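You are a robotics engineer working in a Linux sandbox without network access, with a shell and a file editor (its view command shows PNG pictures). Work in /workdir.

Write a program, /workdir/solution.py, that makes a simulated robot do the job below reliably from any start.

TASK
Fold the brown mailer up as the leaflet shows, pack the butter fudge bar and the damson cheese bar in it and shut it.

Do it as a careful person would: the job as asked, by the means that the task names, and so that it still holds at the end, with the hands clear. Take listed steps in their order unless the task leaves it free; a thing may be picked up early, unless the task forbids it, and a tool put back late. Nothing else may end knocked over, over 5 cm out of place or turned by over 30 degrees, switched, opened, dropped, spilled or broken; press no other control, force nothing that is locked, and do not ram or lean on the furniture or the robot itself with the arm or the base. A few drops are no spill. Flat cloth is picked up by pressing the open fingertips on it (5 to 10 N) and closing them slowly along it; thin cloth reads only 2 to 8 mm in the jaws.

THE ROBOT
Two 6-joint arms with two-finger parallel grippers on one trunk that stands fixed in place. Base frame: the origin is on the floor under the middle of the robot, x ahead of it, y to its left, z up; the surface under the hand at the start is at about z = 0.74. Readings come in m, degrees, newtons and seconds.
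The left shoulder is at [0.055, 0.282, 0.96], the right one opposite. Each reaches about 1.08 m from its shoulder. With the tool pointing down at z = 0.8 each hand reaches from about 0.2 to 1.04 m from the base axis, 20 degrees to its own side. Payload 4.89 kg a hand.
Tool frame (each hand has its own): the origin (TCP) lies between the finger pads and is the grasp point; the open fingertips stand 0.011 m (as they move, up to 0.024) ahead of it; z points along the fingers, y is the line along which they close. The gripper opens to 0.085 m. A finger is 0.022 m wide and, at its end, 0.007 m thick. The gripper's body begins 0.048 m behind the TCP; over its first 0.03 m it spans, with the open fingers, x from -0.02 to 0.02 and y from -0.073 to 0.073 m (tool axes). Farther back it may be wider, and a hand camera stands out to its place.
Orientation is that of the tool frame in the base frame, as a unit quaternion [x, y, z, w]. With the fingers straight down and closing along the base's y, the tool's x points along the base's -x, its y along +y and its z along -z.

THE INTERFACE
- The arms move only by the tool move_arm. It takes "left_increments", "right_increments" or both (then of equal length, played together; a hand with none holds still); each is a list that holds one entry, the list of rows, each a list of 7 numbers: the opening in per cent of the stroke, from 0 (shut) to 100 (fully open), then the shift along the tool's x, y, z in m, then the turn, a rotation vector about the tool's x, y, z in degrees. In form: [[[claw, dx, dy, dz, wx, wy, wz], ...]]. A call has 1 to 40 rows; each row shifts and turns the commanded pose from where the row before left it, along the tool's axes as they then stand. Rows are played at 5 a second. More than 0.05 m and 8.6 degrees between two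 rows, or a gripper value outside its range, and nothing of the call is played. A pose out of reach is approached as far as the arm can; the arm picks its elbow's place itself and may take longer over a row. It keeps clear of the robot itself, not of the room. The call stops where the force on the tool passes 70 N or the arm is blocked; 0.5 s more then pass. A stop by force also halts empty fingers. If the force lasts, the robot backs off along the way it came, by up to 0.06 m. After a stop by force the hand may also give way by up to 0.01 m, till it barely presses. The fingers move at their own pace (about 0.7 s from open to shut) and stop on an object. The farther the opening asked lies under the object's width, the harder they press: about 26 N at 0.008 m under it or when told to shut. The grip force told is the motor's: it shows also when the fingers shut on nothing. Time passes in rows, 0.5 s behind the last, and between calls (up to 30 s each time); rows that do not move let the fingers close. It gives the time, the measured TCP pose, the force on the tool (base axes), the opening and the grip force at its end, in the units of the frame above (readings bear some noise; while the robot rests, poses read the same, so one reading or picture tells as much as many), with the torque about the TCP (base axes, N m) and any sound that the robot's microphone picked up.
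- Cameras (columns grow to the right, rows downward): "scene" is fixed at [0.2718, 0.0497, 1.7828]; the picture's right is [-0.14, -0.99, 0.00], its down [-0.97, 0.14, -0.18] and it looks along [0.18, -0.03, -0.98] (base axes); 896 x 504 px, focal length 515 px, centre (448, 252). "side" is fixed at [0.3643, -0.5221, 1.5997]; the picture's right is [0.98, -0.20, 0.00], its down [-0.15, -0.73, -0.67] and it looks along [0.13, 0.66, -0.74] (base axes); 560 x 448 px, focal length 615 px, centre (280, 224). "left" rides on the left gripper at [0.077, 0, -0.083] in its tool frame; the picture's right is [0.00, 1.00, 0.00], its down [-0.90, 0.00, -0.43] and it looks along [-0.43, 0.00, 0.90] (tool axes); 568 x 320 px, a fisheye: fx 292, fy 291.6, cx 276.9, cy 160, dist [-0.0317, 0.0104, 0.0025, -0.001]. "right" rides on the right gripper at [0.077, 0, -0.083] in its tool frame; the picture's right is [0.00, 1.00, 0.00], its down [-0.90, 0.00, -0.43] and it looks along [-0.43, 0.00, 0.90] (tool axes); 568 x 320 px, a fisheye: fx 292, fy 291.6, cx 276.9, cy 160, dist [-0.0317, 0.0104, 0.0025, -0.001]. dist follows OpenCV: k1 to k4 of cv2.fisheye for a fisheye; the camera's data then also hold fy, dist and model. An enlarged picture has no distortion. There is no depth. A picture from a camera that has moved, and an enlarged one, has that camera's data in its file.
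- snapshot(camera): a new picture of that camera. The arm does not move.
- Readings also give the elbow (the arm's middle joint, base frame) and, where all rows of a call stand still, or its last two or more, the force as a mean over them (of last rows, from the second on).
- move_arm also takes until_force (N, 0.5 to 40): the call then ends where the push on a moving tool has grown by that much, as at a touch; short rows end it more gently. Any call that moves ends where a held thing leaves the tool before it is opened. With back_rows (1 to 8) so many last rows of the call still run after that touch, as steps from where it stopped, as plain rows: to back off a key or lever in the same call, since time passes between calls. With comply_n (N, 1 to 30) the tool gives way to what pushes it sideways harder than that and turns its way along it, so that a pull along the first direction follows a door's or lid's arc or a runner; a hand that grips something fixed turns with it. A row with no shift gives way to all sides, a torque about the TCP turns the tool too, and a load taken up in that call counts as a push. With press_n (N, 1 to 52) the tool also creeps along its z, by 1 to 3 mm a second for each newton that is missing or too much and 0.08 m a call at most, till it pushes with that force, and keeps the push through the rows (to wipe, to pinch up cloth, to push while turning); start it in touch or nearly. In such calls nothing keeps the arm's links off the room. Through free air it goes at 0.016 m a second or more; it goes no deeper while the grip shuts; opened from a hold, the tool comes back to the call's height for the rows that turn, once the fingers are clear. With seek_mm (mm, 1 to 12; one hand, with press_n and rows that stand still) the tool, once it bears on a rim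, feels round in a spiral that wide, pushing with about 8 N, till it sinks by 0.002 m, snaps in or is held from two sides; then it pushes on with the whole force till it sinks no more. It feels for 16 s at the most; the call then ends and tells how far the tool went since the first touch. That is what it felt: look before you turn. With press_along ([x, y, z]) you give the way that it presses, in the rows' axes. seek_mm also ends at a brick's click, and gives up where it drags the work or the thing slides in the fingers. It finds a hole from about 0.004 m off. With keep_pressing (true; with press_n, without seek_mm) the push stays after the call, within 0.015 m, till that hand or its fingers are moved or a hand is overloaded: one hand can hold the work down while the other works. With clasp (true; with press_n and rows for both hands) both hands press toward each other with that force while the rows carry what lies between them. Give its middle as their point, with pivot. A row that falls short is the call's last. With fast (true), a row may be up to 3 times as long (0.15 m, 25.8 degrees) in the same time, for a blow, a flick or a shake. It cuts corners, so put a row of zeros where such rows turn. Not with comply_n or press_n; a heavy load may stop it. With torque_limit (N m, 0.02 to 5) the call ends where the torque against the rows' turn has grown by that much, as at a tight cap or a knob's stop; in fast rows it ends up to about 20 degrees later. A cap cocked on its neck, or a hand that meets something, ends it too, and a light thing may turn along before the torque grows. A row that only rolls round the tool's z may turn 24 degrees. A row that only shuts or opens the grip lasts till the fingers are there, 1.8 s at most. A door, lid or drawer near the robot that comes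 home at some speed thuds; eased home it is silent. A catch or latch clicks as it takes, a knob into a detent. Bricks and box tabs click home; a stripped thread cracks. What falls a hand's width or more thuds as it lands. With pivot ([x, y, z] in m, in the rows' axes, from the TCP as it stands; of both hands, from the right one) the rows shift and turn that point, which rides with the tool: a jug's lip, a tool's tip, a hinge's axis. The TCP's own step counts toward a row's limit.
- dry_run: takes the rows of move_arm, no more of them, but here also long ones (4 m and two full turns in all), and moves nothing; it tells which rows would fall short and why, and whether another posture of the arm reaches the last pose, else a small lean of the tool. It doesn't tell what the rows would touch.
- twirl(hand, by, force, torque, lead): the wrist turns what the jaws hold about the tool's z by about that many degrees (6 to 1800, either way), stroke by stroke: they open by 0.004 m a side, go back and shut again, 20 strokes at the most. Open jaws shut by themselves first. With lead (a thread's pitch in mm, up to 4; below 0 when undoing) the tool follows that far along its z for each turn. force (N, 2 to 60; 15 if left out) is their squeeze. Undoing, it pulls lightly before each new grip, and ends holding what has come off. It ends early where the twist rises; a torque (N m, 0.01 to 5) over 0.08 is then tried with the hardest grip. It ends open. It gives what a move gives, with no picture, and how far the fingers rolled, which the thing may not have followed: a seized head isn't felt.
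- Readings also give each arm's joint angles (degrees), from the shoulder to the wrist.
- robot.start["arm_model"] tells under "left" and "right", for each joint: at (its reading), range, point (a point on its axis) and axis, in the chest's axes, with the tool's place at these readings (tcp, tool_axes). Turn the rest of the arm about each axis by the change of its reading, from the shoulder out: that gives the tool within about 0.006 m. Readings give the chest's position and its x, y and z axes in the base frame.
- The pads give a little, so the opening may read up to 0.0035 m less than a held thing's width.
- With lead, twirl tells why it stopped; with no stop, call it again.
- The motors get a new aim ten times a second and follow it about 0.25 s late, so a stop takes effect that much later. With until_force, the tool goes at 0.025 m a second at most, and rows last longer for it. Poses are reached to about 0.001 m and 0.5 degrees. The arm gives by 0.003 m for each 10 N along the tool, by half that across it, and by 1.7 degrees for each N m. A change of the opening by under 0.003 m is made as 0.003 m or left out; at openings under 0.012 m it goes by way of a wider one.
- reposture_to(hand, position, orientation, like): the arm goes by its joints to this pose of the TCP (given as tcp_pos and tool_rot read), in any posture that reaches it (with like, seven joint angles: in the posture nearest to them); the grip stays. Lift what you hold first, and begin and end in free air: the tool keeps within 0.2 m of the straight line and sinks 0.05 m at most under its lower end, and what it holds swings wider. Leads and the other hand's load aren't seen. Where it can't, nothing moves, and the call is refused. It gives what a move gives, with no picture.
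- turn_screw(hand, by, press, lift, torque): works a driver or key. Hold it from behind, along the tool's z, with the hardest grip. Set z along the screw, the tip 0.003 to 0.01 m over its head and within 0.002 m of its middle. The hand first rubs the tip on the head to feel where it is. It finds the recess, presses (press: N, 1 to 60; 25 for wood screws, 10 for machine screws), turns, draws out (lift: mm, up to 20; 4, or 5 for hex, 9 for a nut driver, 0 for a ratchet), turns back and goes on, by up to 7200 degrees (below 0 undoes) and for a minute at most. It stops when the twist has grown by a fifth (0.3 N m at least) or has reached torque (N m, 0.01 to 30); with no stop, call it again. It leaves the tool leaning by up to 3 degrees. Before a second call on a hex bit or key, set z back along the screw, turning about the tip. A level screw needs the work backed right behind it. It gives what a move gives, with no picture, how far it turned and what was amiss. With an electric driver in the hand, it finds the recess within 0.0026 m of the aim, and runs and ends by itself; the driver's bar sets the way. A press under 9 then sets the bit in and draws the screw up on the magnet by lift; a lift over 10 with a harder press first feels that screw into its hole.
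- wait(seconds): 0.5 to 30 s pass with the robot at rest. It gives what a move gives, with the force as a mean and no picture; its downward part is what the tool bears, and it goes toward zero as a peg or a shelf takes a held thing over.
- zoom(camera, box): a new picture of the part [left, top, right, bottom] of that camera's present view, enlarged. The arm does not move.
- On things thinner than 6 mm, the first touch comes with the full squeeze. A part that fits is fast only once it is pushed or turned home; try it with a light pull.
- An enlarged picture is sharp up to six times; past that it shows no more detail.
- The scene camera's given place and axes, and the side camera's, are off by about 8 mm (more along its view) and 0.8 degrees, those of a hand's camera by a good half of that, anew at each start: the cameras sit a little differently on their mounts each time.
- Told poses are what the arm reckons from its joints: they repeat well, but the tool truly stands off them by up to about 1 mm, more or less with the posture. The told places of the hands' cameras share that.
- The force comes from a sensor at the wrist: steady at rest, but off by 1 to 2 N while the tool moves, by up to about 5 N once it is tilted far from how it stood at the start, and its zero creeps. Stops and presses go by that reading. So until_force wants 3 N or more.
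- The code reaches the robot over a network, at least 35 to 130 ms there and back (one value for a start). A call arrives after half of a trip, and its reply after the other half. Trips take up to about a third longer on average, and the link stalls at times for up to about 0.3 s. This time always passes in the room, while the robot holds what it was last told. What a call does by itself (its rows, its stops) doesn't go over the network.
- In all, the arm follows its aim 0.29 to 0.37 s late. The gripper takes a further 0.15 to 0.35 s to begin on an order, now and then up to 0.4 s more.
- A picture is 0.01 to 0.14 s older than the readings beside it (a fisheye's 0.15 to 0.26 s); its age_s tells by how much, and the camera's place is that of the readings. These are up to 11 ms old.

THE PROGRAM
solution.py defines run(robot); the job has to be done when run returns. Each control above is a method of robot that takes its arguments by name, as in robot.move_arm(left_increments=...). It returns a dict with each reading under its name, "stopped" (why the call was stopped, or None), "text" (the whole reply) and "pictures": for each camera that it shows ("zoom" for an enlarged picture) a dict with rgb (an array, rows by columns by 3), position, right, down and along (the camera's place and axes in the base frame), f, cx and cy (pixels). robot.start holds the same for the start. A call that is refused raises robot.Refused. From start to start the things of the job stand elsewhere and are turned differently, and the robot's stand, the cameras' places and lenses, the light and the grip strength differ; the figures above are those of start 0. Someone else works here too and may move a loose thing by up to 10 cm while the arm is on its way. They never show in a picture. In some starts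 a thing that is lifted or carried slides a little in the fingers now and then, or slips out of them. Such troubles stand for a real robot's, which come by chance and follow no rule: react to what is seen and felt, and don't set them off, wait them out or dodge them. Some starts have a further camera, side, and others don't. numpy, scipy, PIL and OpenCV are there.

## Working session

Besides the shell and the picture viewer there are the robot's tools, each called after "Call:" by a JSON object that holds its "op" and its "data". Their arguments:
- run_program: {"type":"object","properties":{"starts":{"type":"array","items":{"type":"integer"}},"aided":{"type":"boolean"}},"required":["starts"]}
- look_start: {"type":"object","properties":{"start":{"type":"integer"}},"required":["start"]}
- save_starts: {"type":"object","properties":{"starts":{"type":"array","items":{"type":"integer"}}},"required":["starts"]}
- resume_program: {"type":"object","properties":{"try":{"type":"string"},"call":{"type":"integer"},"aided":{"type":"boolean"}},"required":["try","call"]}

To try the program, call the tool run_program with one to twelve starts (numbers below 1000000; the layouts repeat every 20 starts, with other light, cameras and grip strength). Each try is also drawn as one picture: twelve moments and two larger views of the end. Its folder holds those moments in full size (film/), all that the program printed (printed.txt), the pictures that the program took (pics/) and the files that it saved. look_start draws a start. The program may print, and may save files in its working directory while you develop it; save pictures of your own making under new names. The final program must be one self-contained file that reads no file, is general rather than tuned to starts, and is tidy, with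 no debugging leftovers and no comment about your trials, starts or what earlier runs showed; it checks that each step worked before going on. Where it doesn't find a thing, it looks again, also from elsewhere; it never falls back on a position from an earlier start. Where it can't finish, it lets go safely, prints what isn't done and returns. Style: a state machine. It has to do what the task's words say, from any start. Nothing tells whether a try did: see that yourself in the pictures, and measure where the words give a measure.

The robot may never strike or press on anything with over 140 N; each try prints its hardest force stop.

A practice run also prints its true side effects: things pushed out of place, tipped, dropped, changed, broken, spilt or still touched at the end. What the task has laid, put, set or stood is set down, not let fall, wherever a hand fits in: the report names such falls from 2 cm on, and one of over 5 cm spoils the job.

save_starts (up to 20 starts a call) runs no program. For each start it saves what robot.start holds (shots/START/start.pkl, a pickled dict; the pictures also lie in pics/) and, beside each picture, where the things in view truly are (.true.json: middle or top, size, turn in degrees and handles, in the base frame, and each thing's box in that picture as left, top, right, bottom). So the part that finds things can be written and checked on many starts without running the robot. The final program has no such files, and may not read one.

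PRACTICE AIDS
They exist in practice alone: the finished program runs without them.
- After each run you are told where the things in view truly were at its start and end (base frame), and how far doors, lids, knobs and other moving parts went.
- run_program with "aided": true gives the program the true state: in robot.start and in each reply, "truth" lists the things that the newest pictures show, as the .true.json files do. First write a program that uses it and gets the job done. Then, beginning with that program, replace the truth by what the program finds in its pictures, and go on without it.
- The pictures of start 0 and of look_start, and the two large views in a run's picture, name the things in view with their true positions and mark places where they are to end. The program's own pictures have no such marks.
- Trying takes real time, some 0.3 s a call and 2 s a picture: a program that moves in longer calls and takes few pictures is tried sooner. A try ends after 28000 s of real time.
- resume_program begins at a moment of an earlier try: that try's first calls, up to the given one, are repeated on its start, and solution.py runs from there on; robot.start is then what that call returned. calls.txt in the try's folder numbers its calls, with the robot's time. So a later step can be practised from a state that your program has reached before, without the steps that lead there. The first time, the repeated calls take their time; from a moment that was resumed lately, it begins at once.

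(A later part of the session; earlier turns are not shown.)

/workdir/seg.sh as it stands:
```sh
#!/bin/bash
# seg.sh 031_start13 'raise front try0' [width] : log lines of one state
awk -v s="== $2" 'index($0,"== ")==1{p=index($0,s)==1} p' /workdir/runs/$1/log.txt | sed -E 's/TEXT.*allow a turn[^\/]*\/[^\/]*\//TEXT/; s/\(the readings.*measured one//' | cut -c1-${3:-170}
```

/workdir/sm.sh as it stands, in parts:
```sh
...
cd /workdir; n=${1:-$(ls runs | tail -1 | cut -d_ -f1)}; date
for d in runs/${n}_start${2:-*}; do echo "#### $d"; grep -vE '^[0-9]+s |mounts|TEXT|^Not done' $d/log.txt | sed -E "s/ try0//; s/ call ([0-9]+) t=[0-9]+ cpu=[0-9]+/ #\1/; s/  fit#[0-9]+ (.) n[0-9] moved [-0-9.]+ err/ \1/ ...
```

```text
truly, parts that move: brown mailer right wall top turns from 90 (shut) to 0 (open) degrees: 0 at the start, -0.5 to 87.1 on the way, 86.3 at the end; brown mailer right inner wall turns from 90 (shut) to 0 (open) degrees: 0 at the start, 0 to 129.7 on the way, 93 at the end; brown mailer right outer wall turns from 90 (shut) to 0 (open) degrees: -0 at the start, -0.1 to 90.5 on the way, 89.6 at the end; brown mailer right back ear turns from 90 (shut) to 0 (open) degrees: 0 at the start, -61.3 to 158.4 on the way, 89.5 at the end; brown mailer left lid wing turns from 90 (shut) to 0 (open) degrees: 0 at the start, 0 to 168.5 on the way, 92.1 at the end; brown mailer left back ear turns from 90 (shut) to 0 (open) degrees: 0 at the start, -61.3 to 157.1 on the way, 89.5 at the end; brown mailer right front ear turns from 90 (shut) to 0 (open) degrees: -0 at the start, -68.8 to 157.2 on the way, 89.5 at the end; brown mailer right lid wing turns from 90 (shut) to 0 (open) degrees: 0 at the start, 0 to 167.8 on the way, 93.7 at the end

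start 19: the program ran to its end; ended at 55 s after 29 calls; force stops 0; side effects: none; picture: runs/034_start19/film.png
truly, at the start (base frame, m): brown mailer middle [0.522, -0.148, 0.741], turned 24.0 degrees; butter fudge bar middle [0.581, 0.275, 0.75], turned 5.0 degrees; brown mailer inside top [0.52, -0.144, 0.743], turned 24.0 degrees; damson cheese bar middle [0.684, -0.334, 0.75], turned 31.0 degrees; brown mailer right lid wing middle [0.546, 0.064, 0.741], turned to 0.0 degrees (shut 90.0, open 0.0); brown mailer right back ear middle [0.592, -0.017, 0.741], turned to 0.0 degrees (shut 90.0, open 0.0); brown mailer lid middle [0.448, 0.02, 0.741], turned to -0.0 degrees (shut 90.0, open 0.0); brown mailer tuck flap middle [0.413, 0.1, 0.741], turned to -0.0 degrees (shut 90.0, open 0.0); brown mailer back wall middle [0.485, -0.063, 0.741], turned to -0.0 degrees (shut 90.0, open 0.0); brown mailer front wall middle [0.559, -0.232, 0.741], turned to 0.0 degrees (shut 90.0, open 0.0); brown mailer right outer wall middle [0.638, -0.097, 0.741], turned to -0.0 degrees (shut 90.0, open 0.0); brown mailer right front ear middle [0.665, -0.184, 0.741], turned to -0.0 degrees (shut 90.0, open 0.0); brown mailer right wall top middle [0.672, -0.082, 0.741], turned to 0.0 degrees (shut 90.0, open 0.0); brown mailer right inner wall middle [0.705, -0.067, 0.741], turned to 0.0 degrees (shut 90.0, open 0.0); brown mailer left front ear middle [0.452, -0.278, 0.741], turned to -0.0 degrees (shut 90.0, open 0.0); brown mailer left lid wing middle [0.35, -0.022, 0.741], turned to 0.0 degrees (shut 90.0, open 0.0)
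truly, at the end (base frame, m): brown mailer middle [0.508, -0.108, 0.742], turned -14.0 degrees; butter fudge bar middle [0.581, 0.275, 0.75], turned 5.0 degrees; brown mailer inside top [0.509, -0.105, 0.743], turned -14.0 degrees; damson cheese bar middle [0.684, -0.334, 0.75], turned 31.0 degrees; brown mailer right front ear middle [0.599, -0.225, 0.742], turned to 0.0 degrees (shut 90.0, open 0.0); brown mailer right wall top middle [0.667, -0.148, 0.742], turned to 0.1 degrees (shut 90.0, open 0.0); brown mailer right outer wall middle [0.632, -0.139, 0.742], turned to -0.0 degrees (shut 90.0, open 0.0); brown mailer right inner wall middle [0.703, -0.156, 0.742], turned to 0.0 degrees (shut 90.0, open 0.0); brown mailer left back ear middle [0.417, 0.008, 0.742], turned to 0.0 degrees (shut 90.0, open 0.0); brown mailer front wall middle [0.486, -0.198, 0.742], turned to 0.0 degrees (shut 90.0, open 0.0); brown mailer left lid wing middle [0.448, 0.096, 0.742], turned to 0.0 degrees (shut 90.0, open 0.0); brown mailer left outer wall middle [0.385, -0.078, 0.742], turned to -0.0 degrees (shut 90.0, open 0.0); brown mailer left wall top middle [0.349, -0.069, 0.742], turned to 0.0 degrees (shut 90.0, open 0.0); brown mailer right back ear middle [0.643, -0.048, 0.742], turned to 0.0 degrees (shut 90.0, open 0.0); brown mailer left inner wall middle [0.314, -0.061, 0.742], turned to 0.0 degrees (shut 90.0, open 0.0); brown mailer back wall middle [0.53, -0.018, 0.742], turned to -0.0 degrees (shut 90.0, open 0.0)
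truly, parts that move: brown mailer right lid wing turns from 90 (shut) to 0 (open) degrees: 0 at the start, 0 to 0 on the way, 0 at the end; brown mailer right back ear turns from 90 (shut) to 0 (open) degrees: 0 at the start, 0 to 0 on the way, 0 at the end; brown mailer lid turns from 90 (shut) to 0 (open) degrees: -0 at the start, -0 to -0 on the way, 0 at the end; brown mailer tuck flap turns from 90 (shut) to 0 (open) degrees: -0 at the start, -0 to -0 on the way, 0 at the end; brown mailer back wall turns from 90 (shut) to 0 (open) degrees: -0 at the start, -0 to -0 on the way, -0 at the end; brown mailer front wall turns from 90 (shut) to 0 (open) degrees: 0 at the start, 0 to 0 on the way, 0 at the end; brown mailer right outer wall turns from 90 (shut) to 0 (open) degrees: -0 at the start, -0 to -0 on the way, -0 at the end; brown mailer right front ear turns from 90 (shut) to 0 (open) degrees: -0 at the start, -0 to -0 on the way, 0 at the end
```

```bash
cd /workdir; for d in runs/034_start*; do echo "#### ${d#*_}: $(grep -E '^Could' $d/log.txt | cut -c1-190 | tr '\n' '|')"; done; grep -h "leant" runs/034*/log.txt | grep -o "the [a-z]* [a-z]* leant.*" | sort | uniq -c; grep -h -E "inbox|  side " runs/034*/log.txt | tr '\n' ';' | sed 's/  / /g'
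```

```text
#### start0: Could not raise the right wall: the side wall did not come up.|Could not raise the right wall: the side wall did not come up.|
#### start1: Could not lay the blank out: the hands were stopped: out of reach.|Could not lay the blank out: the hands were stopped: out of reach.|
#### start13: Could not raise the right wall: the side wall did not come up.|Could not raise the right wall: the side wall did not come up.|
#### start15: Could not lock the left wall: the tabs did not click into their slots.|Could not raise the right wall: the side wall did not come up.|Could not raise the right wall: the side wall did not come up.|
#### start16: 
#### start19: Could not lay the blank out: the hands were stopped: out of reach.|Could not lay the blank out: the hands were stopped: out of reach.|
#### start3: Could not lay the blank out: the blank does not come to lie square.|Could not lay the blank out: the blank does not come to lie square.|
#### start4: Could not lay the blank out: the hands were stopped: out of reach.|Could not lay the blank out: the hands were stopped: out of reach.|
#### start5: Could not lock the right wall: the right hand was stopped: stopped in row 16 (left hand): the force on the tool passed its limit at 70 N (the readings are from after the stop); the commanded|Could not pack the butter fudge bar: the butter fudge bar met something on its way down.|Could not pack the damson cheese bar: the damson cheese bar slipped.|
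#### start7: 
#### start8: Could not raise the front wall: the right hand was stopped: out of reach.|Could not raise the front wall: the right hand was stopped: out of reach.|
#### start9: Could not lay the blank out: the hands were stopped: stopped in row 12 (right hand): the force on the tool passed its limit at 70 N (the readings are from after the stop); the commanded pose|Could not lock the right wall: the right hand was stopped: stopped in row 4 (left hand): the force on the tool passed its limit at 70 N (the readings are from after the stop); the commanded |
 side -1 40/1/18 true 90/12/17; side -1 90/86/94 true 90/81/98; side 1 0/0/0 true 0old/-0old/17old; side 1 0/0/0 true 0/-2old/17old; side 1 0/0/0 true 0old/-2old/17old; side -1 40/1/18 true 90/11/18; side -1 90/86/94 true 90/80/99; side 1 0/0/0 true 0old/-1old/16old; side 1 0/0/0 true 0/-2old/16old; side 1 0/0/0 true 0old/-2old/16old; side -1 40/1/18 true 90/12/17; side -1 46/54/36 true 52/38/72; side -1 46/38/74 true 52/38/72; side -1 90/86/94 true 90/88/91; side 1 0/0/0 true 0old/-0old/15old; side 1 0/0/0 true 0/-0old/14old; side 1 0/0/0 true 0old/-0old/14old; side -1 40/1/18 true 90/12/16; side -1 90/86/94 true 90/87/92; side 1 40/1/18 true 0old/11/18; side 1 90/86/94 true 90/86/93; inbox#236 True [1496, 0]; inbox#268 True [1423, 1497]; side -1 40/1/18 true 88/12/19; side -1 90/86/94 true 90/86/93; side 1 40/1/18 true 0old/13/20; side 1 46/54/36 true 50/14old/74; side 1 90/86/94 true 90/87/92; inbox#277 False [3, 0]; inbox#298 True [1570, 0]; inbox#336 False [1817, 0]; inbox#357 True [1692, 1555]; side -1 40/1/18 true 90/12/17; side -1 90/86/94 true 90/87/93; side 1 40/1/18 true 90/13/15; side 1 90/86/94 true 90/86/93; inbox#244 True [1581, 0]; inbox#272 True [1619, 1602]; side -1 40/1/18 true 90/12/17; side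 -1 90/86/94 true 90/87/93; side 1 40/1/18 true 90/13/16; side 1 46/54/36 true 50/18old/74; side 1 90/86/94 true 90/86/93; inbox#255 True [1598, 0]; inbox#283 True [1656, 1465];
```

```bash
cd /workdir && F='s/L(BE|FE|IW|OW|WT)[0-9]+ //g; s/BW[0-9]+ FW[0-9]+ //'; for s in 0 15; do echo "## $s"; ./seg.sh 034_start$s 'raise right try0' 260 | sed -E "$F" | cut -c1-150; done; echo; ./seg.sh 034_start7 'raise right try0' 260 | sed -E "$F" | cut -c1-150 | sed -n 9,22p
```

```text
## 0
== raise right try0 call 172 t=351 cpu=8
353s r(69,-11,108) F-2.4,-1.0,0.4 | RBE66 RFE40 TF2 @-10,-0,1 y0 
356s l(-254,-11,216) o85 r(254,-10,214) F-1.6,-0.4,0.5 o85 | RBE66 RFE40 TF2 @-10,-0,1 y0 
  fit#176 b n2 moved 8.1 err 2.0,0.2,-0.3
  fit#177 b n2 moved 2.3 err 2.0,0.2,-0.3
359s l(-71,-13,103) | RBE66 TF2 @-2,-0,1 y0 
361s l(-35,-13,18) e-0,-1,1 | RBE66 RFE40 @-2,-0,1 y0 
363s l(-35,-12,8) STOP touch | RBE66 RFE40 @-2,-0,1 y0 
365s l(-35,-12,7) e-0,-1,14 F-0.7,-2.1,34.9 | RBE66 RFE40 @-2,-0,1 y0 
369s [lF36] r(221,-1,9) F-0.2,-0.8,1.2 o40 | RFE40 @-2,-0,1 y0 
370s [lF35] r(221,-1,3) o40 STOP touch | RFE40 @-2,-0,1 y0 
372s [lF35] r(212,-1,3) F0.8,-0.5,3.0 o41 | RBE66 RFE40 @-2,-0,1 y0 
374s [lF35] r(208,-1,3) e5,0,1 F13.6,0.5,2.0 o44 | RBE66 RFE40 @-2,-0,1 y0 
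376s [lF36] r(203,-0,29) e3,-0,1 F6.7,-0.7,1.5 o42 | RBE66 RFE40 RIW12 RWT12 @-2,-0,1 y0 
378s [lF35] r(183,-1,55) e3,-1,3 F8.9,-2.8,8.9 o43 | RBE66 RFE40 RIW44 RWT9 @-2,-0,1 y0 
380s [lF36] r(211,0,9) F-1.2,-0.0,0.6 o40 | RBE66 RFE40 RIW17 @-2,-0,1 y0 
386s [lF35] r(36,-0,115) F-1.4,-0.2,0.6 o40 | RBE66 RFE40 TF2 @-2,-0,1 y0 
389s [lF34] r(225,0,177) F-1.3,-0.3,-0.6 o41 | RBE66 RFE40 @-2,-0,1 y0 
390s [lF35] r(150,-5,190) o85 | RBE66 RFE40 @-2,-0,1 y0 
  side 1 0/0/0 true 0old/-0old/17old
Could not raise the right wall: the side wall did not come up.
394s [lF35] r(170,-5,278) F-1.7,-0.2,0.4 o85 | RBE66 RFE40 @-2,-0,1 y0 
395s [lF35] r(170,-5,278) F-1.4,-0.0,0.3 o85 | RBE66 RFE40 @-2,-0,1 y0 
398s [lF35] r(256,-9,215) F-2.2,-0.4,0.6 o85 | RBE66 RFE40 @-2,-0,1 y0 
400s l(-70,-14,110) e-0,-2,1 | RBE66 TF2 @-2,-0,1 y0 
## 15
== raise right try0 call 207 t=418 cpu=9
420s r(69,-15,108) | RBE65 RFE36 @-3,1,1 y-0 
424s l(-255,-9,216) F-0.3,1.3,-0.2 o85 r(254,-10,216) o85 | RBE65 RFE36 @-3,1,1 y-0 
  fit#211 b n2 moved 3.2 err 0.0,0.3,-0.0
426s l(-71,-12,102) F-0.3,1.6,0.6 | RBE65 @-0,-0,1 y0 
428s l(-35,-11,17) F-0.2,1.4,0.1 | RBE65 RFE36 @-0,-0,1 y0 
430s l(-35,-11,7) F0.4,1.9,0.5 STOP touch | RBE65 RFE36 @-0,-0,1 y0 
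432s l(-35,-11,6) e-1,-2,15 F-1.7,-6.0,36.9 | RBE65 RFE36 @-0,-0,1 y0 
436s [lF37] r(221,-1,9) o40 | RBE65 RFE36 @-0,-0,1 y0 
437s [lF36] r(221,-1,3) o40 STOP touch | RBE65 RFE36 @-0,-0,1 y0 
439s [lF36] r(212,-0,3) F2.3,-0.5,2.2 o40 | RBE65 RFE36 @-0,-0,1 y0 
441s [lF37] r(211,-0,3) e4,-0,1 F10.8,-0.4,2.0 o42 | RBE65 RFE36 @-0,-0,1 y0 
443s [lF36] r(206,-0,29) e3,-0,1 F6.9,-0.9,1.3 o41 | RBE65 RFE36 RIW11 RWT11 @-0,-0,1 y0 
445s [lF37] r(187,-0,55) e3,-0,2 F7.5,-1.5,6.0 o41 | RBE65 RFE36 RIW39 RWT12 @-0,-0,1 y0 
446s [lF37] r(215,-1,10) e2,-1,1 o40 | RBE65 RFE36 RIW15 @-0,-0,1 y0 
453s [lF37] r(40,-0,116) e2,0,1 o40 | RBE65 RFE36 @-0,-0,1 y0 
456s [lF37] r(229,1,177) o40 | RBE65 RFE36 @-0,-0,1 y0 
458s [lF37] r(150,-4,190) o85 | RBE65 RFE36 @-0,1,1 y0 
  side 1 0/0/0 true 0old/-0old/15old
Could not raise the right wall: the side wall did not come up.
462s [lF36] r(169,-4,277) o85 | RBE65 RFE36 @-0,1,1 y0 
463s [lF36] r(169,-4,277) o85 | RBE65 RFE36 @-0,1,1 y0 
466s [lF37] r(254,-10,215) o85 | RBE65 RFE36 @-0,1,1 y0 
468s l(-70,-14,109) | RBE65 @-0,1,1 y0 

383s [lF34] r(220,-0,10) o40 | RBE83 @1,0,1 y-0 
384s [lF35] r(220,-0,3) o40 STOP touch | RBE83 @1,0,1 y-0 
386s [lF35] r(212,-0,3) F3.4,-0.4,2.2 o40 | RBE83 RFE83 @1,0,1 y-0 
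388s [lF35] r(212,-0,3) e5,0,1 F11.6,0.1,2.2 o41 | RBE83 RFE83 @1,0,1 y-0 
390s [lF36] r(206,0,29) e2,0,0 F6.2,0.7,0.9 o41 | RBE83 RFE83 RIW11 RWT11 @0,0,1 y-0 
392s [lF35] r(187,0,55) e3,0,2 F6.8,-0.4,5.8 o41 | RBE83 RFE83 RIW38 RWT13 @0,0,1 y-0 
394s [lF36] r(215,-0,10) o40 | RFE83 RIW14 @0,0,1 y-0 
400s [lF36] r(40,1,115) e2,1,0 F1.6,0.1,1.1 o40 | RIW33 ROW90 RWT13 @0,0,1 y-0 
404s [lF35] r(229,1,176) e1,1,-1 o40 | RBE84 RFE83 RIW15 @0,0,1 y-0 
406s [lF35] r(151,-4,190) e1,1,-0 o85 | RFE83 RIW15 @0,0,1 y-0 
  side 1 40/1/18 true 90/13/15
```

```bash
cd /workdir && for s in 1 4 19 8; do echo "## $s"; grep -E "TEXT|box|^==" runs/034_start$s/log.txt | head -8 | sed -E 's/approached as far as the arm can//; s/joints allow a turn about the tool.s z of//' | cut -c1-220; done; echo "## 3"; ./seg.sh 034_start3 'lay out try0' 140 | head -42
```

```text
## 1
== survey try0 call 0 t=0 cpu=0
  box [597.2  89.4] -145.2 unease 11.04 clear 63
== lay out try0 call 10 t=9 cpu=4
   TEXT right hand out of reach, : row 13 (row 13: joint 6 at its end (1 is at the shoulder); short by 0.005 m and 6.0 degrees) / left : [70.0, -270.0] / right joints allow a turn about the tool's z of: [350.0, 0.0]
== lay out try1 call 15 t=25 cpu=4
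   TEXT right hand out of reach, : row 1 (row 1: joint 6 at its end (1 is at the shoulder); short by 0.015 m and 8.0 degrees) / left : [70.0, -270.0] / right joints allow a turn about the tool's z of: [350.0, 0.0]
## 4
== survey try0 call 0 t=0 cpu=0
  box [612.4  41.1] -140.9 unease 10.18 clear 13
== lay out try0 call 10 t=9 cpu=5
   TEXT right hand out of reach, : row 12 (row 12: joint 6 at its end (1 is at the shoulder); short by 0.005 m and 7.0 degrees) / left : [80.0, -260.0] / right joints allow a turn about the tool's z of: [350.0, 0.0]
== lay out try1 call 15 t=25 cpu=5
   TEXT right hand out of reach, : row 1 (row 1: joint 6 at its end (1 is at the shoulder); short by 0.013 m and 9.0 degrees) / left : [80.0, -260.0] / right joints allow a turn about the tool's z of: [350.0, 0.0]
## 19
== survey try0 call 0 t=0 cpu=0
  box [ 521.4 -148.1] 23.4 unease 22.68 clear 90
== lay out try0 call 10 t=9 cpu=4
   TEXT left hand out of reach, : row 15 (row 15: joint 6 at its end (1 is at the shoulder); short by 0.006 m and 6.0 degrees) / left : [0.0, -350.0] / right joints allow a turn about the tool's z of: [280.0, -60.0]
== lay out try1 call 24 t=44 cpu=6
   TEXT left hand out of reach, : row 1 (row 1: joint 6 at its end (1 is at the shoulder); short by 0.026 m and 8.0 degrees) / left : [0.0, -350.0] / right joints allow a turn about the tool's z of: [280.0, -60.0]
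## 8
== survey try0 call 0 t=0 cpu=0
  box [ 662.6 -160. ] 0.8 unease 18.91 clear 7
== lay out try0 call 10 t=9 cpu=4
   TEXT right hand out of reach, : row 5 (row 5: joint 6 at its end (1 is at the shoulder); short by 0.009 m and 8.0 degrees) / left : [60.0, -280.0] / right joints allow a turn about the tool's z of: [0.0, -350.0]
  box [482.1 -30.7] -88.0 unease 0.4 clear 108
== raise front try0 call 20 t=37 cpu=6
   TEXT right hand out of reach, : row 1 (row 1: joint 6 at its end (1 is at the shoulder); short by 0.01 m and 8.0 degrees) / left : [70.0, -280.0] / right joints allow a turn about the tool's z of: [0.0, -350.0]
   TEXT right hand out of reach, : row 1 (row 1: joint 6 at its end (1 is at the shoulder); short by 0.006 m and 8.0 degrees) / right : [0.0, -350.0]
## 3
== lay out try0 call 10 t=10 cpu=5
17s r(308,1,140) o80 |  @0,1,1 y1 
  fit#12 d n1 moved 3.8 err 2.4,-1.3,-0.1
19s r(307,3,45) o80 |  @0,1,1 y1 
  fit#14 d n1 moved 1.1 err 1.5,-1.2,-0.3
20s r(308,4,32) o80 |  @0,1,1 y1 
22s r(309,4,7) o80 |  @0,1,1 y1 
24s r(308,4,7) F0.5,-0.3,-1.2 o46 |  @0,1,1 y1 
26s r(308,4,22) F0.2,0.3,-2.2 o46 |  @0,1,1 y1 
27s r(357,101,19) F-0.2,0.1,-2.1 o46 |  @0,1,1 y1 
29s r(357,102,7) o46 STOP touch |  @0,1,1 y1 
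31s r(357,102,9) o54 |  @0,1,1 y1 
32s r(357,102,60) F0.0,0.3,-1.5 o54 |  @0,1,1 y1 
34s r(358,102,140) o80 |  @0,1,1 y1 
  fit#24 d n1 moved 2.0 err 1.8,-1.1,-0.5
38s l(-159,75,150) r(160,-75,151) |  @0,1,1 y1 
  fit#27 b n2 moved 0.4 err -0.6,-1.4,-0.8
40s l(-164,80,14) r(164,-80,14) |  @1,1,1 y1 
46s l(-55,61,0) F-3.6,0.5,3.6 r(255,-105,0) |  @100,-13,2 y-1 
48s l(-58,64,100) r(259,-109,100) |  @101,-13,2 y-1 
52s l(-122,41,215) o85 r(329,15,215) o85 |  @101,-13,2 y-1 
  fit#33 b n2 moved 2.5 err -1.0,-0.8,-0.2
58s l(-159,75,149) r(160,-75,150) |  @1,1,2 y0 
  fit#36 b n2 moved 0.5 err -1.2,-1.2,-0.1
60s l(-164,81,14) r(165,-79,14) |  @1,1,2 y0 
63s l(-156,73,1) F-1.4,2.0,3.5 r(158,-86,0) |  @1,1,2 y0 
64s l(-159,75,100) r(161,-91,100) |  @1,1,2 y0 
69s l(-223,51,215) e-1,2,0 o85 r(229,35,215) o85 |  @1,1,2 y0 
  fit#42 b n2 moved 4.1 err -1.1,-0.8,-0.3
75s l(-160,75,150) r(160,-75,150) |  @1,1,2 y0 
  fit#45 b n2 moved 0.9 err -1.1,-1.4,-0.2
77s l(-165,82,15) e-1,1,1 r(165,-79,14) |  @1,1,2 y0 
79s l(-157,73,1) e-1,1,1 r(158,-87,0) |  @1,1,2 y0 
81s l(-160,76,100) r(161,-90,99) |  @1,1,2 y0 
85s l(-223,50,215) o85 r(229,34,216) o85 |  @1,1,2 y0 
  fit#51 b n2 moved 4.1 err -1.0,-0.9,-0.3
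92s l(-160,75,150) r(159,-74,149) |  @1,1,2 y0 
  fit#54 b n2 moved 0.6 err -1.2,-1.3,-0.2
93s l(-164,82,14) e-1,2,0 r(163,-78,14) e-1,2,-0 |  @1,1,2 y0 
96s l(-157,73,1) e-1,1,1 r(156,-84,0) e-1,3,0 F0.5,2.6,3.2 |  @0,0,2 y0 
98s l(-159,76,100) r(160,-88,99) e-1,2,-1 |  @0,0,2 y0 
102s l(-223,51,216) o85 r(227,36,216) o85 |  @0,0,2 y0 
```

```bash
cd /workdir && F='s/ T?F2 / /'; for s in 0 15 7; do echo "## $s"; grep -nE "RFE|RBE" runs/034_start$s/log.txt | awk '{m=""; for(i=1;i<=NF;i++) if($i~/^R(FE|BE)/) m=m" "$i; print $1,m}' | awk '{k=$2$3; if(k!=p && NF==3) printf "%s ;",$0; if(NF==3)p=k}'; echo; done; ./seg.sh 034_start0 'lock left try0' 200 | sed -E 's/BW[0-9]+ FW[0-9]+ //; s/L(BE|FE)[0-9]+ //g' | cut -c1-150;  ./seg.sh 034_start15 'lock left try0' 200 | sed -E 's/BW[0-9]+ FW[0-9]+ //; s/L(BE|FE)[0-9]+ //g' | cut -c1-150
```

```text
## 0
95:193s  RBE-32 RFE-23 ;96:195s  RBE-32 RFE-34 ;97:196s  RBE-32 RFE-48 ;98:197s  RBE-32 RFE-69 ;104:214s  RBE158 RFE-32 ;105:218s  RBE84 RFE-32 ;107:226s  RBE84 RFE156 ;108:230s  RBE84 RFE82 ;168:340s  RBE83 RFE82 ;169:342s  RBE78 RFE38 ;170:346s  RBE58 RFE13 ;171:348s  RBE66 RFE40 ;
## 15
94:185s  RBE-31 RFE-22 ;95:186s  RBE-31 RFE-32 ;96:187s  RBE-31 RFE-45 ;97:188s  RBE-31 RFE-66 ;103:205s  RBE156 RFE-32 ;104:209s  RBE82 RFE-32 ;106:218s  RBE82 RFE159 ;107:222s  RBE82 RFE84 ;165:328s  RBE82 RFE68 ;167:331s  RBE82 RFE64 ;168:335s  RBE75 RFE12 ;169:336s  RBE75 RFE41 ;170:339s  RBE75 RFE42 ;172:343s  RBE75 RFE31 ;173:344s  RBE75 RFE42 ;174:346s  RBE75 RFE27 ;175:350s  RBE54 RFE9 ;176:352s  RBE64 RFE36 ;201:403s  RBE65 RFE36 ;
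## 7
109:212s  RBE-32 RFE-22 ;110:213s  RBE-32 RFE-32 ;111:214s  RBE-32 RFE-45 ;112:216s  RBE-32 RFE-66 ;118:232s  RBE158 RFE-32 ;119:236s  RBE83 RFE-32 ;121:246s  RBE83 RFE158 ;122:250s  RBE83 RFE83 ;200:404s  RBE84 RFE83 ;205:414s  RBE89 RFE89 ;206:420s  RBE90 RFE90 ;
== lock left try0 call 159 t=318 cpu=8
323s l(-106,-5,109) F-1.1,0.2,0.8 o62 [rF34] | LIW30 LOW90 LWT8 RBE84 RFE82 @-1,0,1 y0 
326s l(-85,-5,64) F0.2,0.3,2.7 o62 [rF35] | LIW98 LOW84 LWT13 RBE84 RFE82 @-1,0,1 y0 
331s l(-91,-6,28) F6.9,1.8,-2.3 o20 [rF35] | LIW125 LOW90 LWT46 RBE84 RFE82 @-2,0,1 y0 
331s l(-91,-6,28) F6.9,1.8,-2.3 o20 [rF35] | LIW125 LOW90 LWT46 RBE84 RFE82 @-2,0,1 y0 
333s l(-93,18,24) e0,-0,2 F3.1,-0.5,4.1 o20 [rF35] | LIW123 LOW90 LWT52 RBE84 RFE82 @-2,0,1 y0 
   TEXT stopped in row 6 (right hand): the force on the tool passed its limit at 70 N 
335s l(-98,18,22) o19 [rF3] STOP stopped in row 6 (right hand): the force on the tool passed its limit at 70 N (the readings are from after the stop);
338s l(-105,16,15) e6,-1,25 F13.9,-1.7,61.3 o19 [rF6] | LIW104 LOW90 LWT71 RBE84 RFE82 @-16,1,2 y0 t1 
340s l(-95,18,22) F-5.2,0.7,0.1 o20 [rF5] | LIW109 LOW90 LWT60 RBE83 RFE82 @-12,3,3 y0 t1 
342s l(-123,18,30) e2,-0,-0 F4.7,-1.2,-0.9 o20 [rF5] | LIW118 LOW90 LWT60 RBE78 RFE38 ROW2 @-30,2,5 y0 t2 
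346s l(-138,17,15) e6,-0,17 F15.5,-0.7,41.6 o20 [rF4] | LIW100 LOW90 LWT80 RBE58 RFE13 @-43,2,2 y0 heard: click, click 
348s l(-122,-10,141) o26 [rF4] | LIW98 LOW90 LWT81 RBE66 RFE40 @-10,-0,1 y0 
351s l(-149,-6,191) o85 [rF3] | LIW98 LWT81 RBE66 RFE40 @-10,-0,1 y0 
  side -1 90/86/94 true 90/81/98
== lock left try0 call 156 t=307 cpu=7
312s l(-106,-5,110) F-0.8,0.2,1.1 o62 [rF36] | LIW28 LOW90 LWT8 RBE82 RFE84 @0,0,1 y1 
315s l(-85,-6,66) e-1,0,2 F0.6,0.1,2.3 o62 [rF35] | LIW96 LOW83 LWT14 RBE82 RFE84 @0,0,1 y1 
320s l(-91,-6,27) e1,0,-2 F3.2,-0.6,0.3 o20 [rF3] | LIW127 LOW90 LWT38 RBE82 RFE84 @-6,0,1 y1 
320s l(-91,-6,27) e1,0,-2 F3.2,-0.6,0.3 o20 [rF3] | LIW127 LOW90 LWT38 RBE82 RFE84 @-6,0,1 y1 
322s l(-92,18,23) F1.1,-1.3,6.4 o20 [rF3] | LIW126 LOW90 LWT42 RBE82 RFE84 @-7,5,1 y-3 
324s l(-105,17,28) e2,-0,-1 F6.1,-0.9,-2.9 o20 [rF6] | LIW124 LOW90 LWT51 RBE82 RFE84 ROW2 @-15,5,5 y-2 t2 
328s l(-113,17,15) e5,0,18 F12.6,0.9,45.2 o20 [rF2] | LIW109 LOW90 LWT70 RBE82 RFE68 @-20,7,2 y-2 
329s l(-94,18,22) F-5.2,0.6,0.8 o20 [rF4] | LIW112 LOW90 LWT57 RBE82 RFE68 @-10,8,3 y-1 t1 
331s l(-118,18,30) e3,-0,-1 F7.5,-0.5,-1.8 o20 [rF5] | LIW120 LOW90 LWT58 RBE82 RFE64 ROW2 @-25,8,5 y-1 t2 
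335s l(-127,18,15) e7,-0,16 F17.0,-0.1,39.6 o20 [rF3] | LIW108 LOW90 LWT72 RBE75 RFE12 @-32,8,2 y-0 
336s l(-93,18,22) F-4.5,1.3,0.4 o21 [rF4] | LIW110 LOW90 LWT58 RBE75 RFE41 @-10,8,3 y-0 t1 
339s l(-110,17,31) o20 | LIW112 LOW90 LWT55 RBE75 RFE42 @-25,6,2 y-0 
339s l(-110,17,31) o20 | LIW112 LOW90 LWT55 RBE75 RFE42 @-25,6,2 y-0 
343s l(-120,16,15) e5,-1,17 F11.3,-1.9,42.3 o20 [rF2] | LIW110 LOW90 LWT68 RBE75 RFE31 @-27,5,2 y1 
344s l(-93,18,23) F-2.2,0.3,0.5 o20 | LIW111 LOW90 LWT58 RBE75 RFE42 @-9,6,3 y-0 t1 
346s l(-126,18,31) F3.7,-0.5,-0.8 o20 | LIW119 LOW90 LWT58 RBE75 RFE27 ROW3 @-34,5,6 y-0 t3 
350s l(-148,16,15) e8,0,17 F19.3,0.4,43.5 o20 [rF5] | LIW111 LOW90 LWT69 RBE54 RFE9 @-52,5,3 y-0 t1 
352s l(-121,-10,142) o26 | LIW72 LOW52 LWT38 RBE64 RFE36 @-11,4,1 y2 
355s l(-150,-4,189) o85 | LIW72 LWT38 RBE64 RFE36 @-11,4,1 y2 
  side -1 46/54/36 true 52/38/72
Could not lock the left wall: the tabs did not click into their slots.
358s l(-168,-4,277) o85 | LIW72 RBE64 RFE36 @-11,4,1 y2 
359s l(-168,-4,276) o85 | LIW72 RBE64 RFE36 @-11,4,1 y2 
363s l(-255,-10,214) o85 | LIW72 RBE64 RFE36 @-11,4,1 y2 
365s r(69,-12,109) F-0.9,-0.7,-0.7 | LIW72 RBE64 RFE36 @-11,4,1 y2 
```

```bash
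cd /workdir && G='s/BW[0-9]+ FW[0-9]+ //; s/[LR](BE|FE)[0-9]+ //g; s/ TF[0-9]+//'; for s in 5 9; do ./seg.sh 034_start$s 'lock right try0' 200 | sed -E "$G; s/L(IW|OW|WT)[0-9]+ //g" | cut -c1-130 | head -9; done; for s in 7 16; do ./seg.sh 034_start$s 'lock left try0' 200 | sed -E "$G" | cut -c1-130 | head -12; done; sed -n 158,164p runs/034_start15/calls.txt | cut -c1-330; ls runs/034_start15
```

```text
== lock right try0 call 207 t=421 cpu=10
426s [lF34] r(106,-6,110) F1.6,-0.5,0.0 o62 | RIW30 ROW90 RWT7 @-0,0,1 y-0 
429s [lF34] r(85,-6,65) F-0.4,-0.7,1.9 o62 | RIW98 ROW84 RWT13 @-0,0,1 y-0 
   TEXT stopped in row 16 (left hand): the force on the tool passed its limit at 70 N 
433s [lF4] r(87,-5,27) F-1.3,-1.7,2.2 o20 STOP stopped in row 16 (left hand): the force on the tool passed its limit at 70 N (the 
Could not lock the right wall: the right hand was stopped: stopped in row 16 (left hand): the force on the tool passed its limit a
437s [lF4] r(88,-6,117) o34 | RIW74 RWT14 @4,0,1 y-0 
439s [lF3] r(88,-6,250) o34 | @4,0,1 y-0 
443s [lF4] r(254,-10,216) o85 | ROW50 @4,0,1 y-0 
== lock right try0 call 191 t=382 cpu=11
387s [lF36] r(106,-6,110) F1.5,0.2,0.9 o62 | RIW29 ROW90 RWT9 @1,-0,1 y-1 
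390s [lF36] r(85,-5,64) F-0.6,0.5,2.3 o62 | FW87 RIW98 ROW84 RWT13 @1,-0,1 y-1 
396s [lF36] r(90,-7,27) e-2,-1,-2 F-9.9,-0.1,-3.6 o21 | RIW130 ROW90 RWT38 @1,-0,1 y-1 
396s [lF36] r(90,-7,27) e-2,-1,-2 F-9.9,-0.1,-3.6 o21 | RIW130 ROW90 RWT38 @1,-0,1 y-1 
   TEXT stopped in row 4 (left hand): the force on the tool passed its limit at 70 N 
397s [lF4] r(91,5,28) F0.1,0.4,1.4 o20 STOP stopped in row 4 (left hand): the force on the tool passed its limit at 70 N (the read
Could not lock the right wall: the right hand was stopped: stopped in row 4 (left hand): the force on the tool passed its limit at
400s [lF3] r(92,-18,117) F-0.3,-0.8,1.3 o34 | RIW74 ROW51 RWT18 @8,-2,1 y-2 
== lock left try0 call 173 t=338 cpu=9
343s l(-105,-6,110) F-0.2,1.3,-0.1 o62 [rF37] | LIW30 LOW90 LWT8 @-0,0,1 y-0 
346s l(-84,-5,65) F1.1,1.6,1.4 o62 [rF37] | LIW97 LOW84 LWT13 @-0,0,1 y-0 
352s l(-89,-5,28) e3,1,-1 F5.6,1.7,-2.2 o21 [rF37] | LIW126 LOW90 LWT43 @-0,1,1 y-0 
352s l(-89,-5,28) e3,1,-1 F5.6,1.7,-2.2 o21 [rF37] | LIW126 LOW90 LWT43 @-0,1,1 y-0 
353s l(-90,18,23) e2,0,1 F4.9,0.4,2.4 o20 [rF37] | LIW125 LOW90 LWT48 @-0,1,1 y-0 
356s l(-97,18,28) e5,1,-3 F11.5,1.9,-7.1 o21 [rF38] | LIW122 LOW90 LWT58 @-0,1,1 y-0 
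360s l(-96,17,14) e6,-1,14 F16.0,-1.7,34.7 o20 [rF36] | LIW93 LOW90 LWT87 @-0,1,1 y-0 heard: click, click 
362s l(-122,-11,138) e1,-1,-2 F1.0,1.3,-0.5 o26 [rF37] | LIW93 LOW90 LWT87 @-0,1,1 y-0 
364s l(-149,-6,188) e1,-1,-2 F0.5,1.3,0.4 o85 [rF37] | LIW93 LOW90 @-0,1,1 y-0 
  side -1 90/86/94 true 90/87/93
== lock left try0 call 156 t=307 cpu=8
312s l(-107,-5,110) e-1,1,0 F-1.5,0.2,-0.2 o62 [rF36] | LIW28 LOW90 LWT8 @-0,-0,1 y-1 
315s l(-86,-5,65) e-1,1,1 F0.1,0.1,1.9 o62 [rF36] | LIW96 LOW83 LWT14 @-0,-0,1 y-1 
320s l(-89,-6,28) e3,-0,-1 F9.0,0.7,-4.1 o21 [rF36] | LIW127 LOW90 LWT41 @-0,1,1 y-1 
320s l(-89,-6,28) e3,-0,-1 F9.0,0.7,-4.1 o21 [rF36] | LIW127 LOW90 LWT41 @-0,1,1 y-1 
322s l(-92,18,23) F4.4,0.2,2.5 o20 [rF35] | LIW124 LOW90 LWT51 @-0,1,1 y-1 
   TEXT stopped in row 8 (right hand): the force on the tool passed its limit at 70 N 
324s l(-97,18,24) F2.4,1.0,1.0 o20 STOP stopped in row 8 (right hand): the force on the tool passed its limit at 70 N (the reading
327s l(-103,17,12) e6,0,21 F14.0,0.4,52.6 o20 [rF6] | LIW93 LOW90 LWT87 @-7,1,3 y0 t1 heard: click, click 
330s l(-122,-9,140) o26 | LIW92 LOW90 LWT87 @-7,1,1 y0 
331s l(-149,-4,190) o85 | LIW92 LWT87 @-7,1,1 y0 
  side -1 90/86/94 true 90/87/92
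158 315.2 s move_arm
159 319.2 s move_arm
160 320.1 s move_arm
161 321.8 s move_arm
162 324.1 s move_arm
163 327.8 s move_arm
164 328.9 s move_arm
calls.txt
film
film.png
log.txt
pics
printed.txt
solution.py
state_0000_survey.pk
state_0010_lay_out.pk
state_0033_raise_front.pk
state_0051_raise_back.pk
state_0082_set_back.pk
state_0098_set_front.pk
state_0107_right_ears.pk
state_0116_left_ears.pk
state_0135_raise_left.pk
state_0135_square.pk
state_0156_lock_left.pk
state_0180_lock_left.pk
state_0207_raise_right.pk
state_0232_raise_right.pk
```

```bash
cd /workdir; G='s/BW[0-9]+ FW[0-9]+ //; s/[LR](BE|FE)[0-9]+ //g; s/ TF[0-9]+//'; for s in 2 6 19; do ./seg.sh 031_start$s 'lock right try0' 200 | sed -E "$G; s/L(IW|OW|WT)[0-9]+ //g" | cut -c1-110 | head -12; done; grep -rh "left the tool" runs/*/printed.txt | head -2 | cut -c1-300
```

```text
== lock right try0 call 246 t=493 cpu=19
499s [lF36] r(106,-6,109) F2.1,-0.1,0.2 o62 | RIW29 ROW90 RWT9 @1,-0,1 y-0 
502s [lF36] r(74,-6,60) F0.7,-0.1,1.7 o60 | RIW43 ROW90 RWT64 @1,-0,1 y-0 
505s [lF34] r(88,-6,28) e-4,-0,-2 F-15.3,-0.7,0.2 o22 | RIW69 ROW89 RWT94 @3,1,1 y-0 
508s [lF36] r(89,17,29) e-5,-1,5 F-12.7,-4.5,11.5 o21 | RIW78 ROW89 RWT88 @4,2,1 y1 
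508s [lF36] r(89,17,29) e-5,-1,5 F-12.7,-4.5,11.5 o21 | RIW78 ROW89 RWT88 @4,2,1 y1 
510s [lF36] r(90,17,29) e-5,-1,5 F-12.4,-2.0,13.1 o22 | RIW78 ROW89 RWT87 @4,2,1 y1 
514s [lF36] r(89,17,14) e-5,-1,17 F-13.5,-2.9,42.0 o22 | RIW86 ROW89 RWT82 @4,2,1 y1 
516s [lF37] r(93,18,25) F-2.6,1.1,2.5 o19 | RIW99 ROW89 RWT73 @4,2,1 y1 
516s [lF37] r(93,18,25) F-2.6,1.1,2.5 o19 | RIW99 ROW89 RWT73 @4,2,1 y1 
518s [lF37] r(98,18,25) e-3,1,1 F-8.2,2.5,3.5 o20 | RIW108 ROW90 RWT70 @4,2,1 y1 
522s [lF36] r(100,17,15) e-8,-0,15 F-20.9,-0.2,37.4 o21 | RIW109 ROW90 RWT70 @4,2,1 y1 
== lock right try0 call 209 t=421 cpu=14
427s [lF37] r(106,-5,109) F1.3,0.4,0.4 o62 | RIW30 ROW90 RWT7 @1,-0,1 y0 
430s [lF37] r(74,-5,60) F0.3,0.1,2.5 o59 | RIW90 ROW90 RWT18 @1,-0,1 y0 
434s [lF37] r(91,-5,29) e-2,1,-1 F-9.5,2.6,-3.2 o21 | RIW130 ROW90 RWT38 @2,-0,1 y0 
434s [lF37] r(91,-5,29) e-2,1,-1 F-9.5,2.6,-3.2 o21 | RIW130 ROW90 RWT38 @2,-0,1 y0 
436s [lF36] r(93,17,26) e-1,-1,2 F-4.8,-1.2,5.2 o20 | RIW126 ROW90 RWT48 @1,1,1 y0 
438s [lF36] r(97,17,24) e-3,-1,1 F-8.6,-2.5,1.9 o21 | RIW123 ROW90 RWT56 @1,1,1 y0 
441s [lF35] r(97,17,14) e-6,-1,15 F-14.9,-2.6,38.1 o20 | RIW94 ROW90 RWT87 @1,1,1 y0 heard: click, click 
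443s [lF36] r(122,-11,140) o26 | RIW93 ROW90 RWT86 @1,1,1 y0 
446s [lF36] r(254,-10,216) e-2,-0,1 o85 | RIW93 ROW90 @1,1,1 y0 
  gauge ('outer', 1) 83 true 89.6
== lock right try0 call 217 t=430 cpu=18
436s [lF37] r(106,-6,110) F1.0,0.9,0.5 o62 | RIW28 ROW90 RWT9 @1,1,1 y0 
439s [lF37] r(75,-6,61) F0.0,0.1,1.9 o60 | RIW39 ROW90 RWT66 @1,1,1 y0 
   TEXT stopped in row 2 (left hand): the force on the tool passed its limit at 70 N 
442s [lF5] r(88,-6,29) F4.6,-1.2,5.4 o22 STOP stopped in row 2 (left hand): the force on the tool passed its l
   TEXT stopped in row 2 (left hand): the force on the tool passed its limit at 70 N 
442s [lF5] r(88,-6,29) F4.6,-1.2,5.4 o22 STOP stopped in row 2 (left hand): the force on the tool passed its l
Could not lock the right wall: the right hand was stopped: stopped in row 2 (left hand): the force on the tool
446s [lF4] r(87,-6,119) o36 | RIW34 RWT54 @4,2,1 y0 
448s [lF4] r(87,-6,250) o36 | @4,2,1 y0 
451s [lF4] r(255,-9,215) F0.0,1.3,0.0 o85 | ROW50 @4,2,1 y0 
453s l(-69,-10,108) | RIW34 @4,2,1 y0 
   TEXT right joints allow a turn about the tool's z of: [270.0, -70.0] / stopped in row 3 (right hand): the held thing left the tool; the commanded pose is now the measured one
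207s r(191,-4,56) F0.5,-2.1,-1.7 o85 STOP stopped in row 3 (right hand): the held thing left the tool; the commanded pose is now the measured one | BW89 FW91 LBE86 RBE80 RFE84 TF2 @0,0,2 y0 
```

```bash
cd /workdir && grep -rhoE "\((left|right) hand\): the force on the tool passed its limit[^(;]*" runs/*/log.txt runs/*/printed.txt | sort | uniq -c; grep -rlE "limit.* (1[0-9][0-9]) N" runs/*/*.txt | head; G='s/BW[0-9]+ FW[0-9]+ //; s/[LR](BE|FE|IW|OW|WT)[0-9]+ //g; s/ TF[0-9]+//'; grep -B2 -A1 -E "STOP stopped" runs/034_start9/log.txt runs/034_start16/log.txt -h | grep -v TEXT | sed -E "$G" | cut -c1-135; grep -E "^==" runs/034_start9/log.txt | tr '\n' ' ' | sed -E 's/ try0//g; s/ cpu=[0-9]+//g; s/== //g'
```

```text
      3 (left hand): the force on the tool passed its limit at 145 N 
     15 (left hand): the force on the tool passed its limit at 70 N 
      3 (left hand): the force on the tool passed its limit at 73 N 
      3 (left hand): the force on the tool passed its limit at 83 N 
      3 (left hand): the force on the tool passed its limit at 92 N 
      1 (right hand): the force on the tool passed its limit at 103 N 
      2 (right hand): the force on the tool passed its limit at 135 N 
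     14 (right hand): the force on the tool passed its limit at 70 N 
runs/010_start3/printed.txt
runs/018_start11/printed.txt
runs/030_start2/log.txt
20s l(-163,-80,13) r(165,80,14) F0.1,-1.0,1.1 |  @0,0,1 y0 
22s l(-140,-78,1) r(153,115,1) STOP stopped in row 12 (right hand): the force on the tool passed its limit at 70 N (the readings are fr
Could not lay the blank out: the hands were stopped: stopped in row 12 (right hand): the force on the tool passed its limit at 70 N (th
--
396s [lF36] r(90,-7,27) e-2,-1,-2 F-9.9,-0.1,-3.6 o21 | @1,-0,1 y-1 
397s [lF4] r(91,5,28) F0.1,0.4,1.4 o20 STOP stopped in row 4 (left hand): the force on the tool passed its limit at 70 N (the readings 
Could not lock the right wall: the right hand was stopped: stopped in row 4 (left hand): the force on the tool passed its limit at 70 N
--
437s [lF35] r(92,18,23) F-4.5,-1.9,7.0 o20 | @0,-0,1 y0 
439s [lF3] r(98,18,22) F-1.3,-1.1,3.0 o19 STOP stopped in row 8 (left hand): the force on the tool passed its limit at 70 N (the readin
443s [lF2] r(102,16,14) e-5,0,24 F-11.4,0.9,59.0 o18 | @11,-1,2 y-1 
--
322s l(-92,18,23) F4.4,0.2,2.5 o20 [rF35] | @-0,1,1 y-1 
324s l(-97,18,24) F2.4,1.0,1.0 o20 STOP stopped in row 8 (right hand): the force on the tool passed its limit at 70 N (the readings are
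327s l(-103,17,12) e6,0,21 F14.0,0.4,52.6 o20 [rF6] | @-7,1,3 y0 t1 heard: click, click 
--
386s [lF36] r(92,18,23) F-5.8,-1.0,3.6 o20 | @0,0,1 y-0 
388s r(97,18,22) F-1.5,-0.4,-0.3 o20 STOP stopped in row 8 (left hand): the force on the tool passed its limit at 70 N (the readings ar
391s [lF1] r(101,16,14) e-5,-1,24 F-11.5,-3.6,59.6 o20 | @12,0,2 y-0 
survey call 0 t=0 lay out call 10 t=9 lay out try1 call 19 t=33 raise front call 34 t=59 raise back call 55 t=93 set back call 86 t=153 set front call 102 t=187 right ears call 111 t=206 left ears call 120 t=237 square call 139 t=281 raise left call 139 t=281 lock left call 160 t=318 raise right call 170 t=342 lock right call 191 t=382 lock right try1 call 200 t=408 pack fudge call 225 t=454 pack damson call 256 t=502 fold tuck call 284 t=544 right wing call 290 t=564 left wing call 297 t=591 shut call 316 t=632 
```

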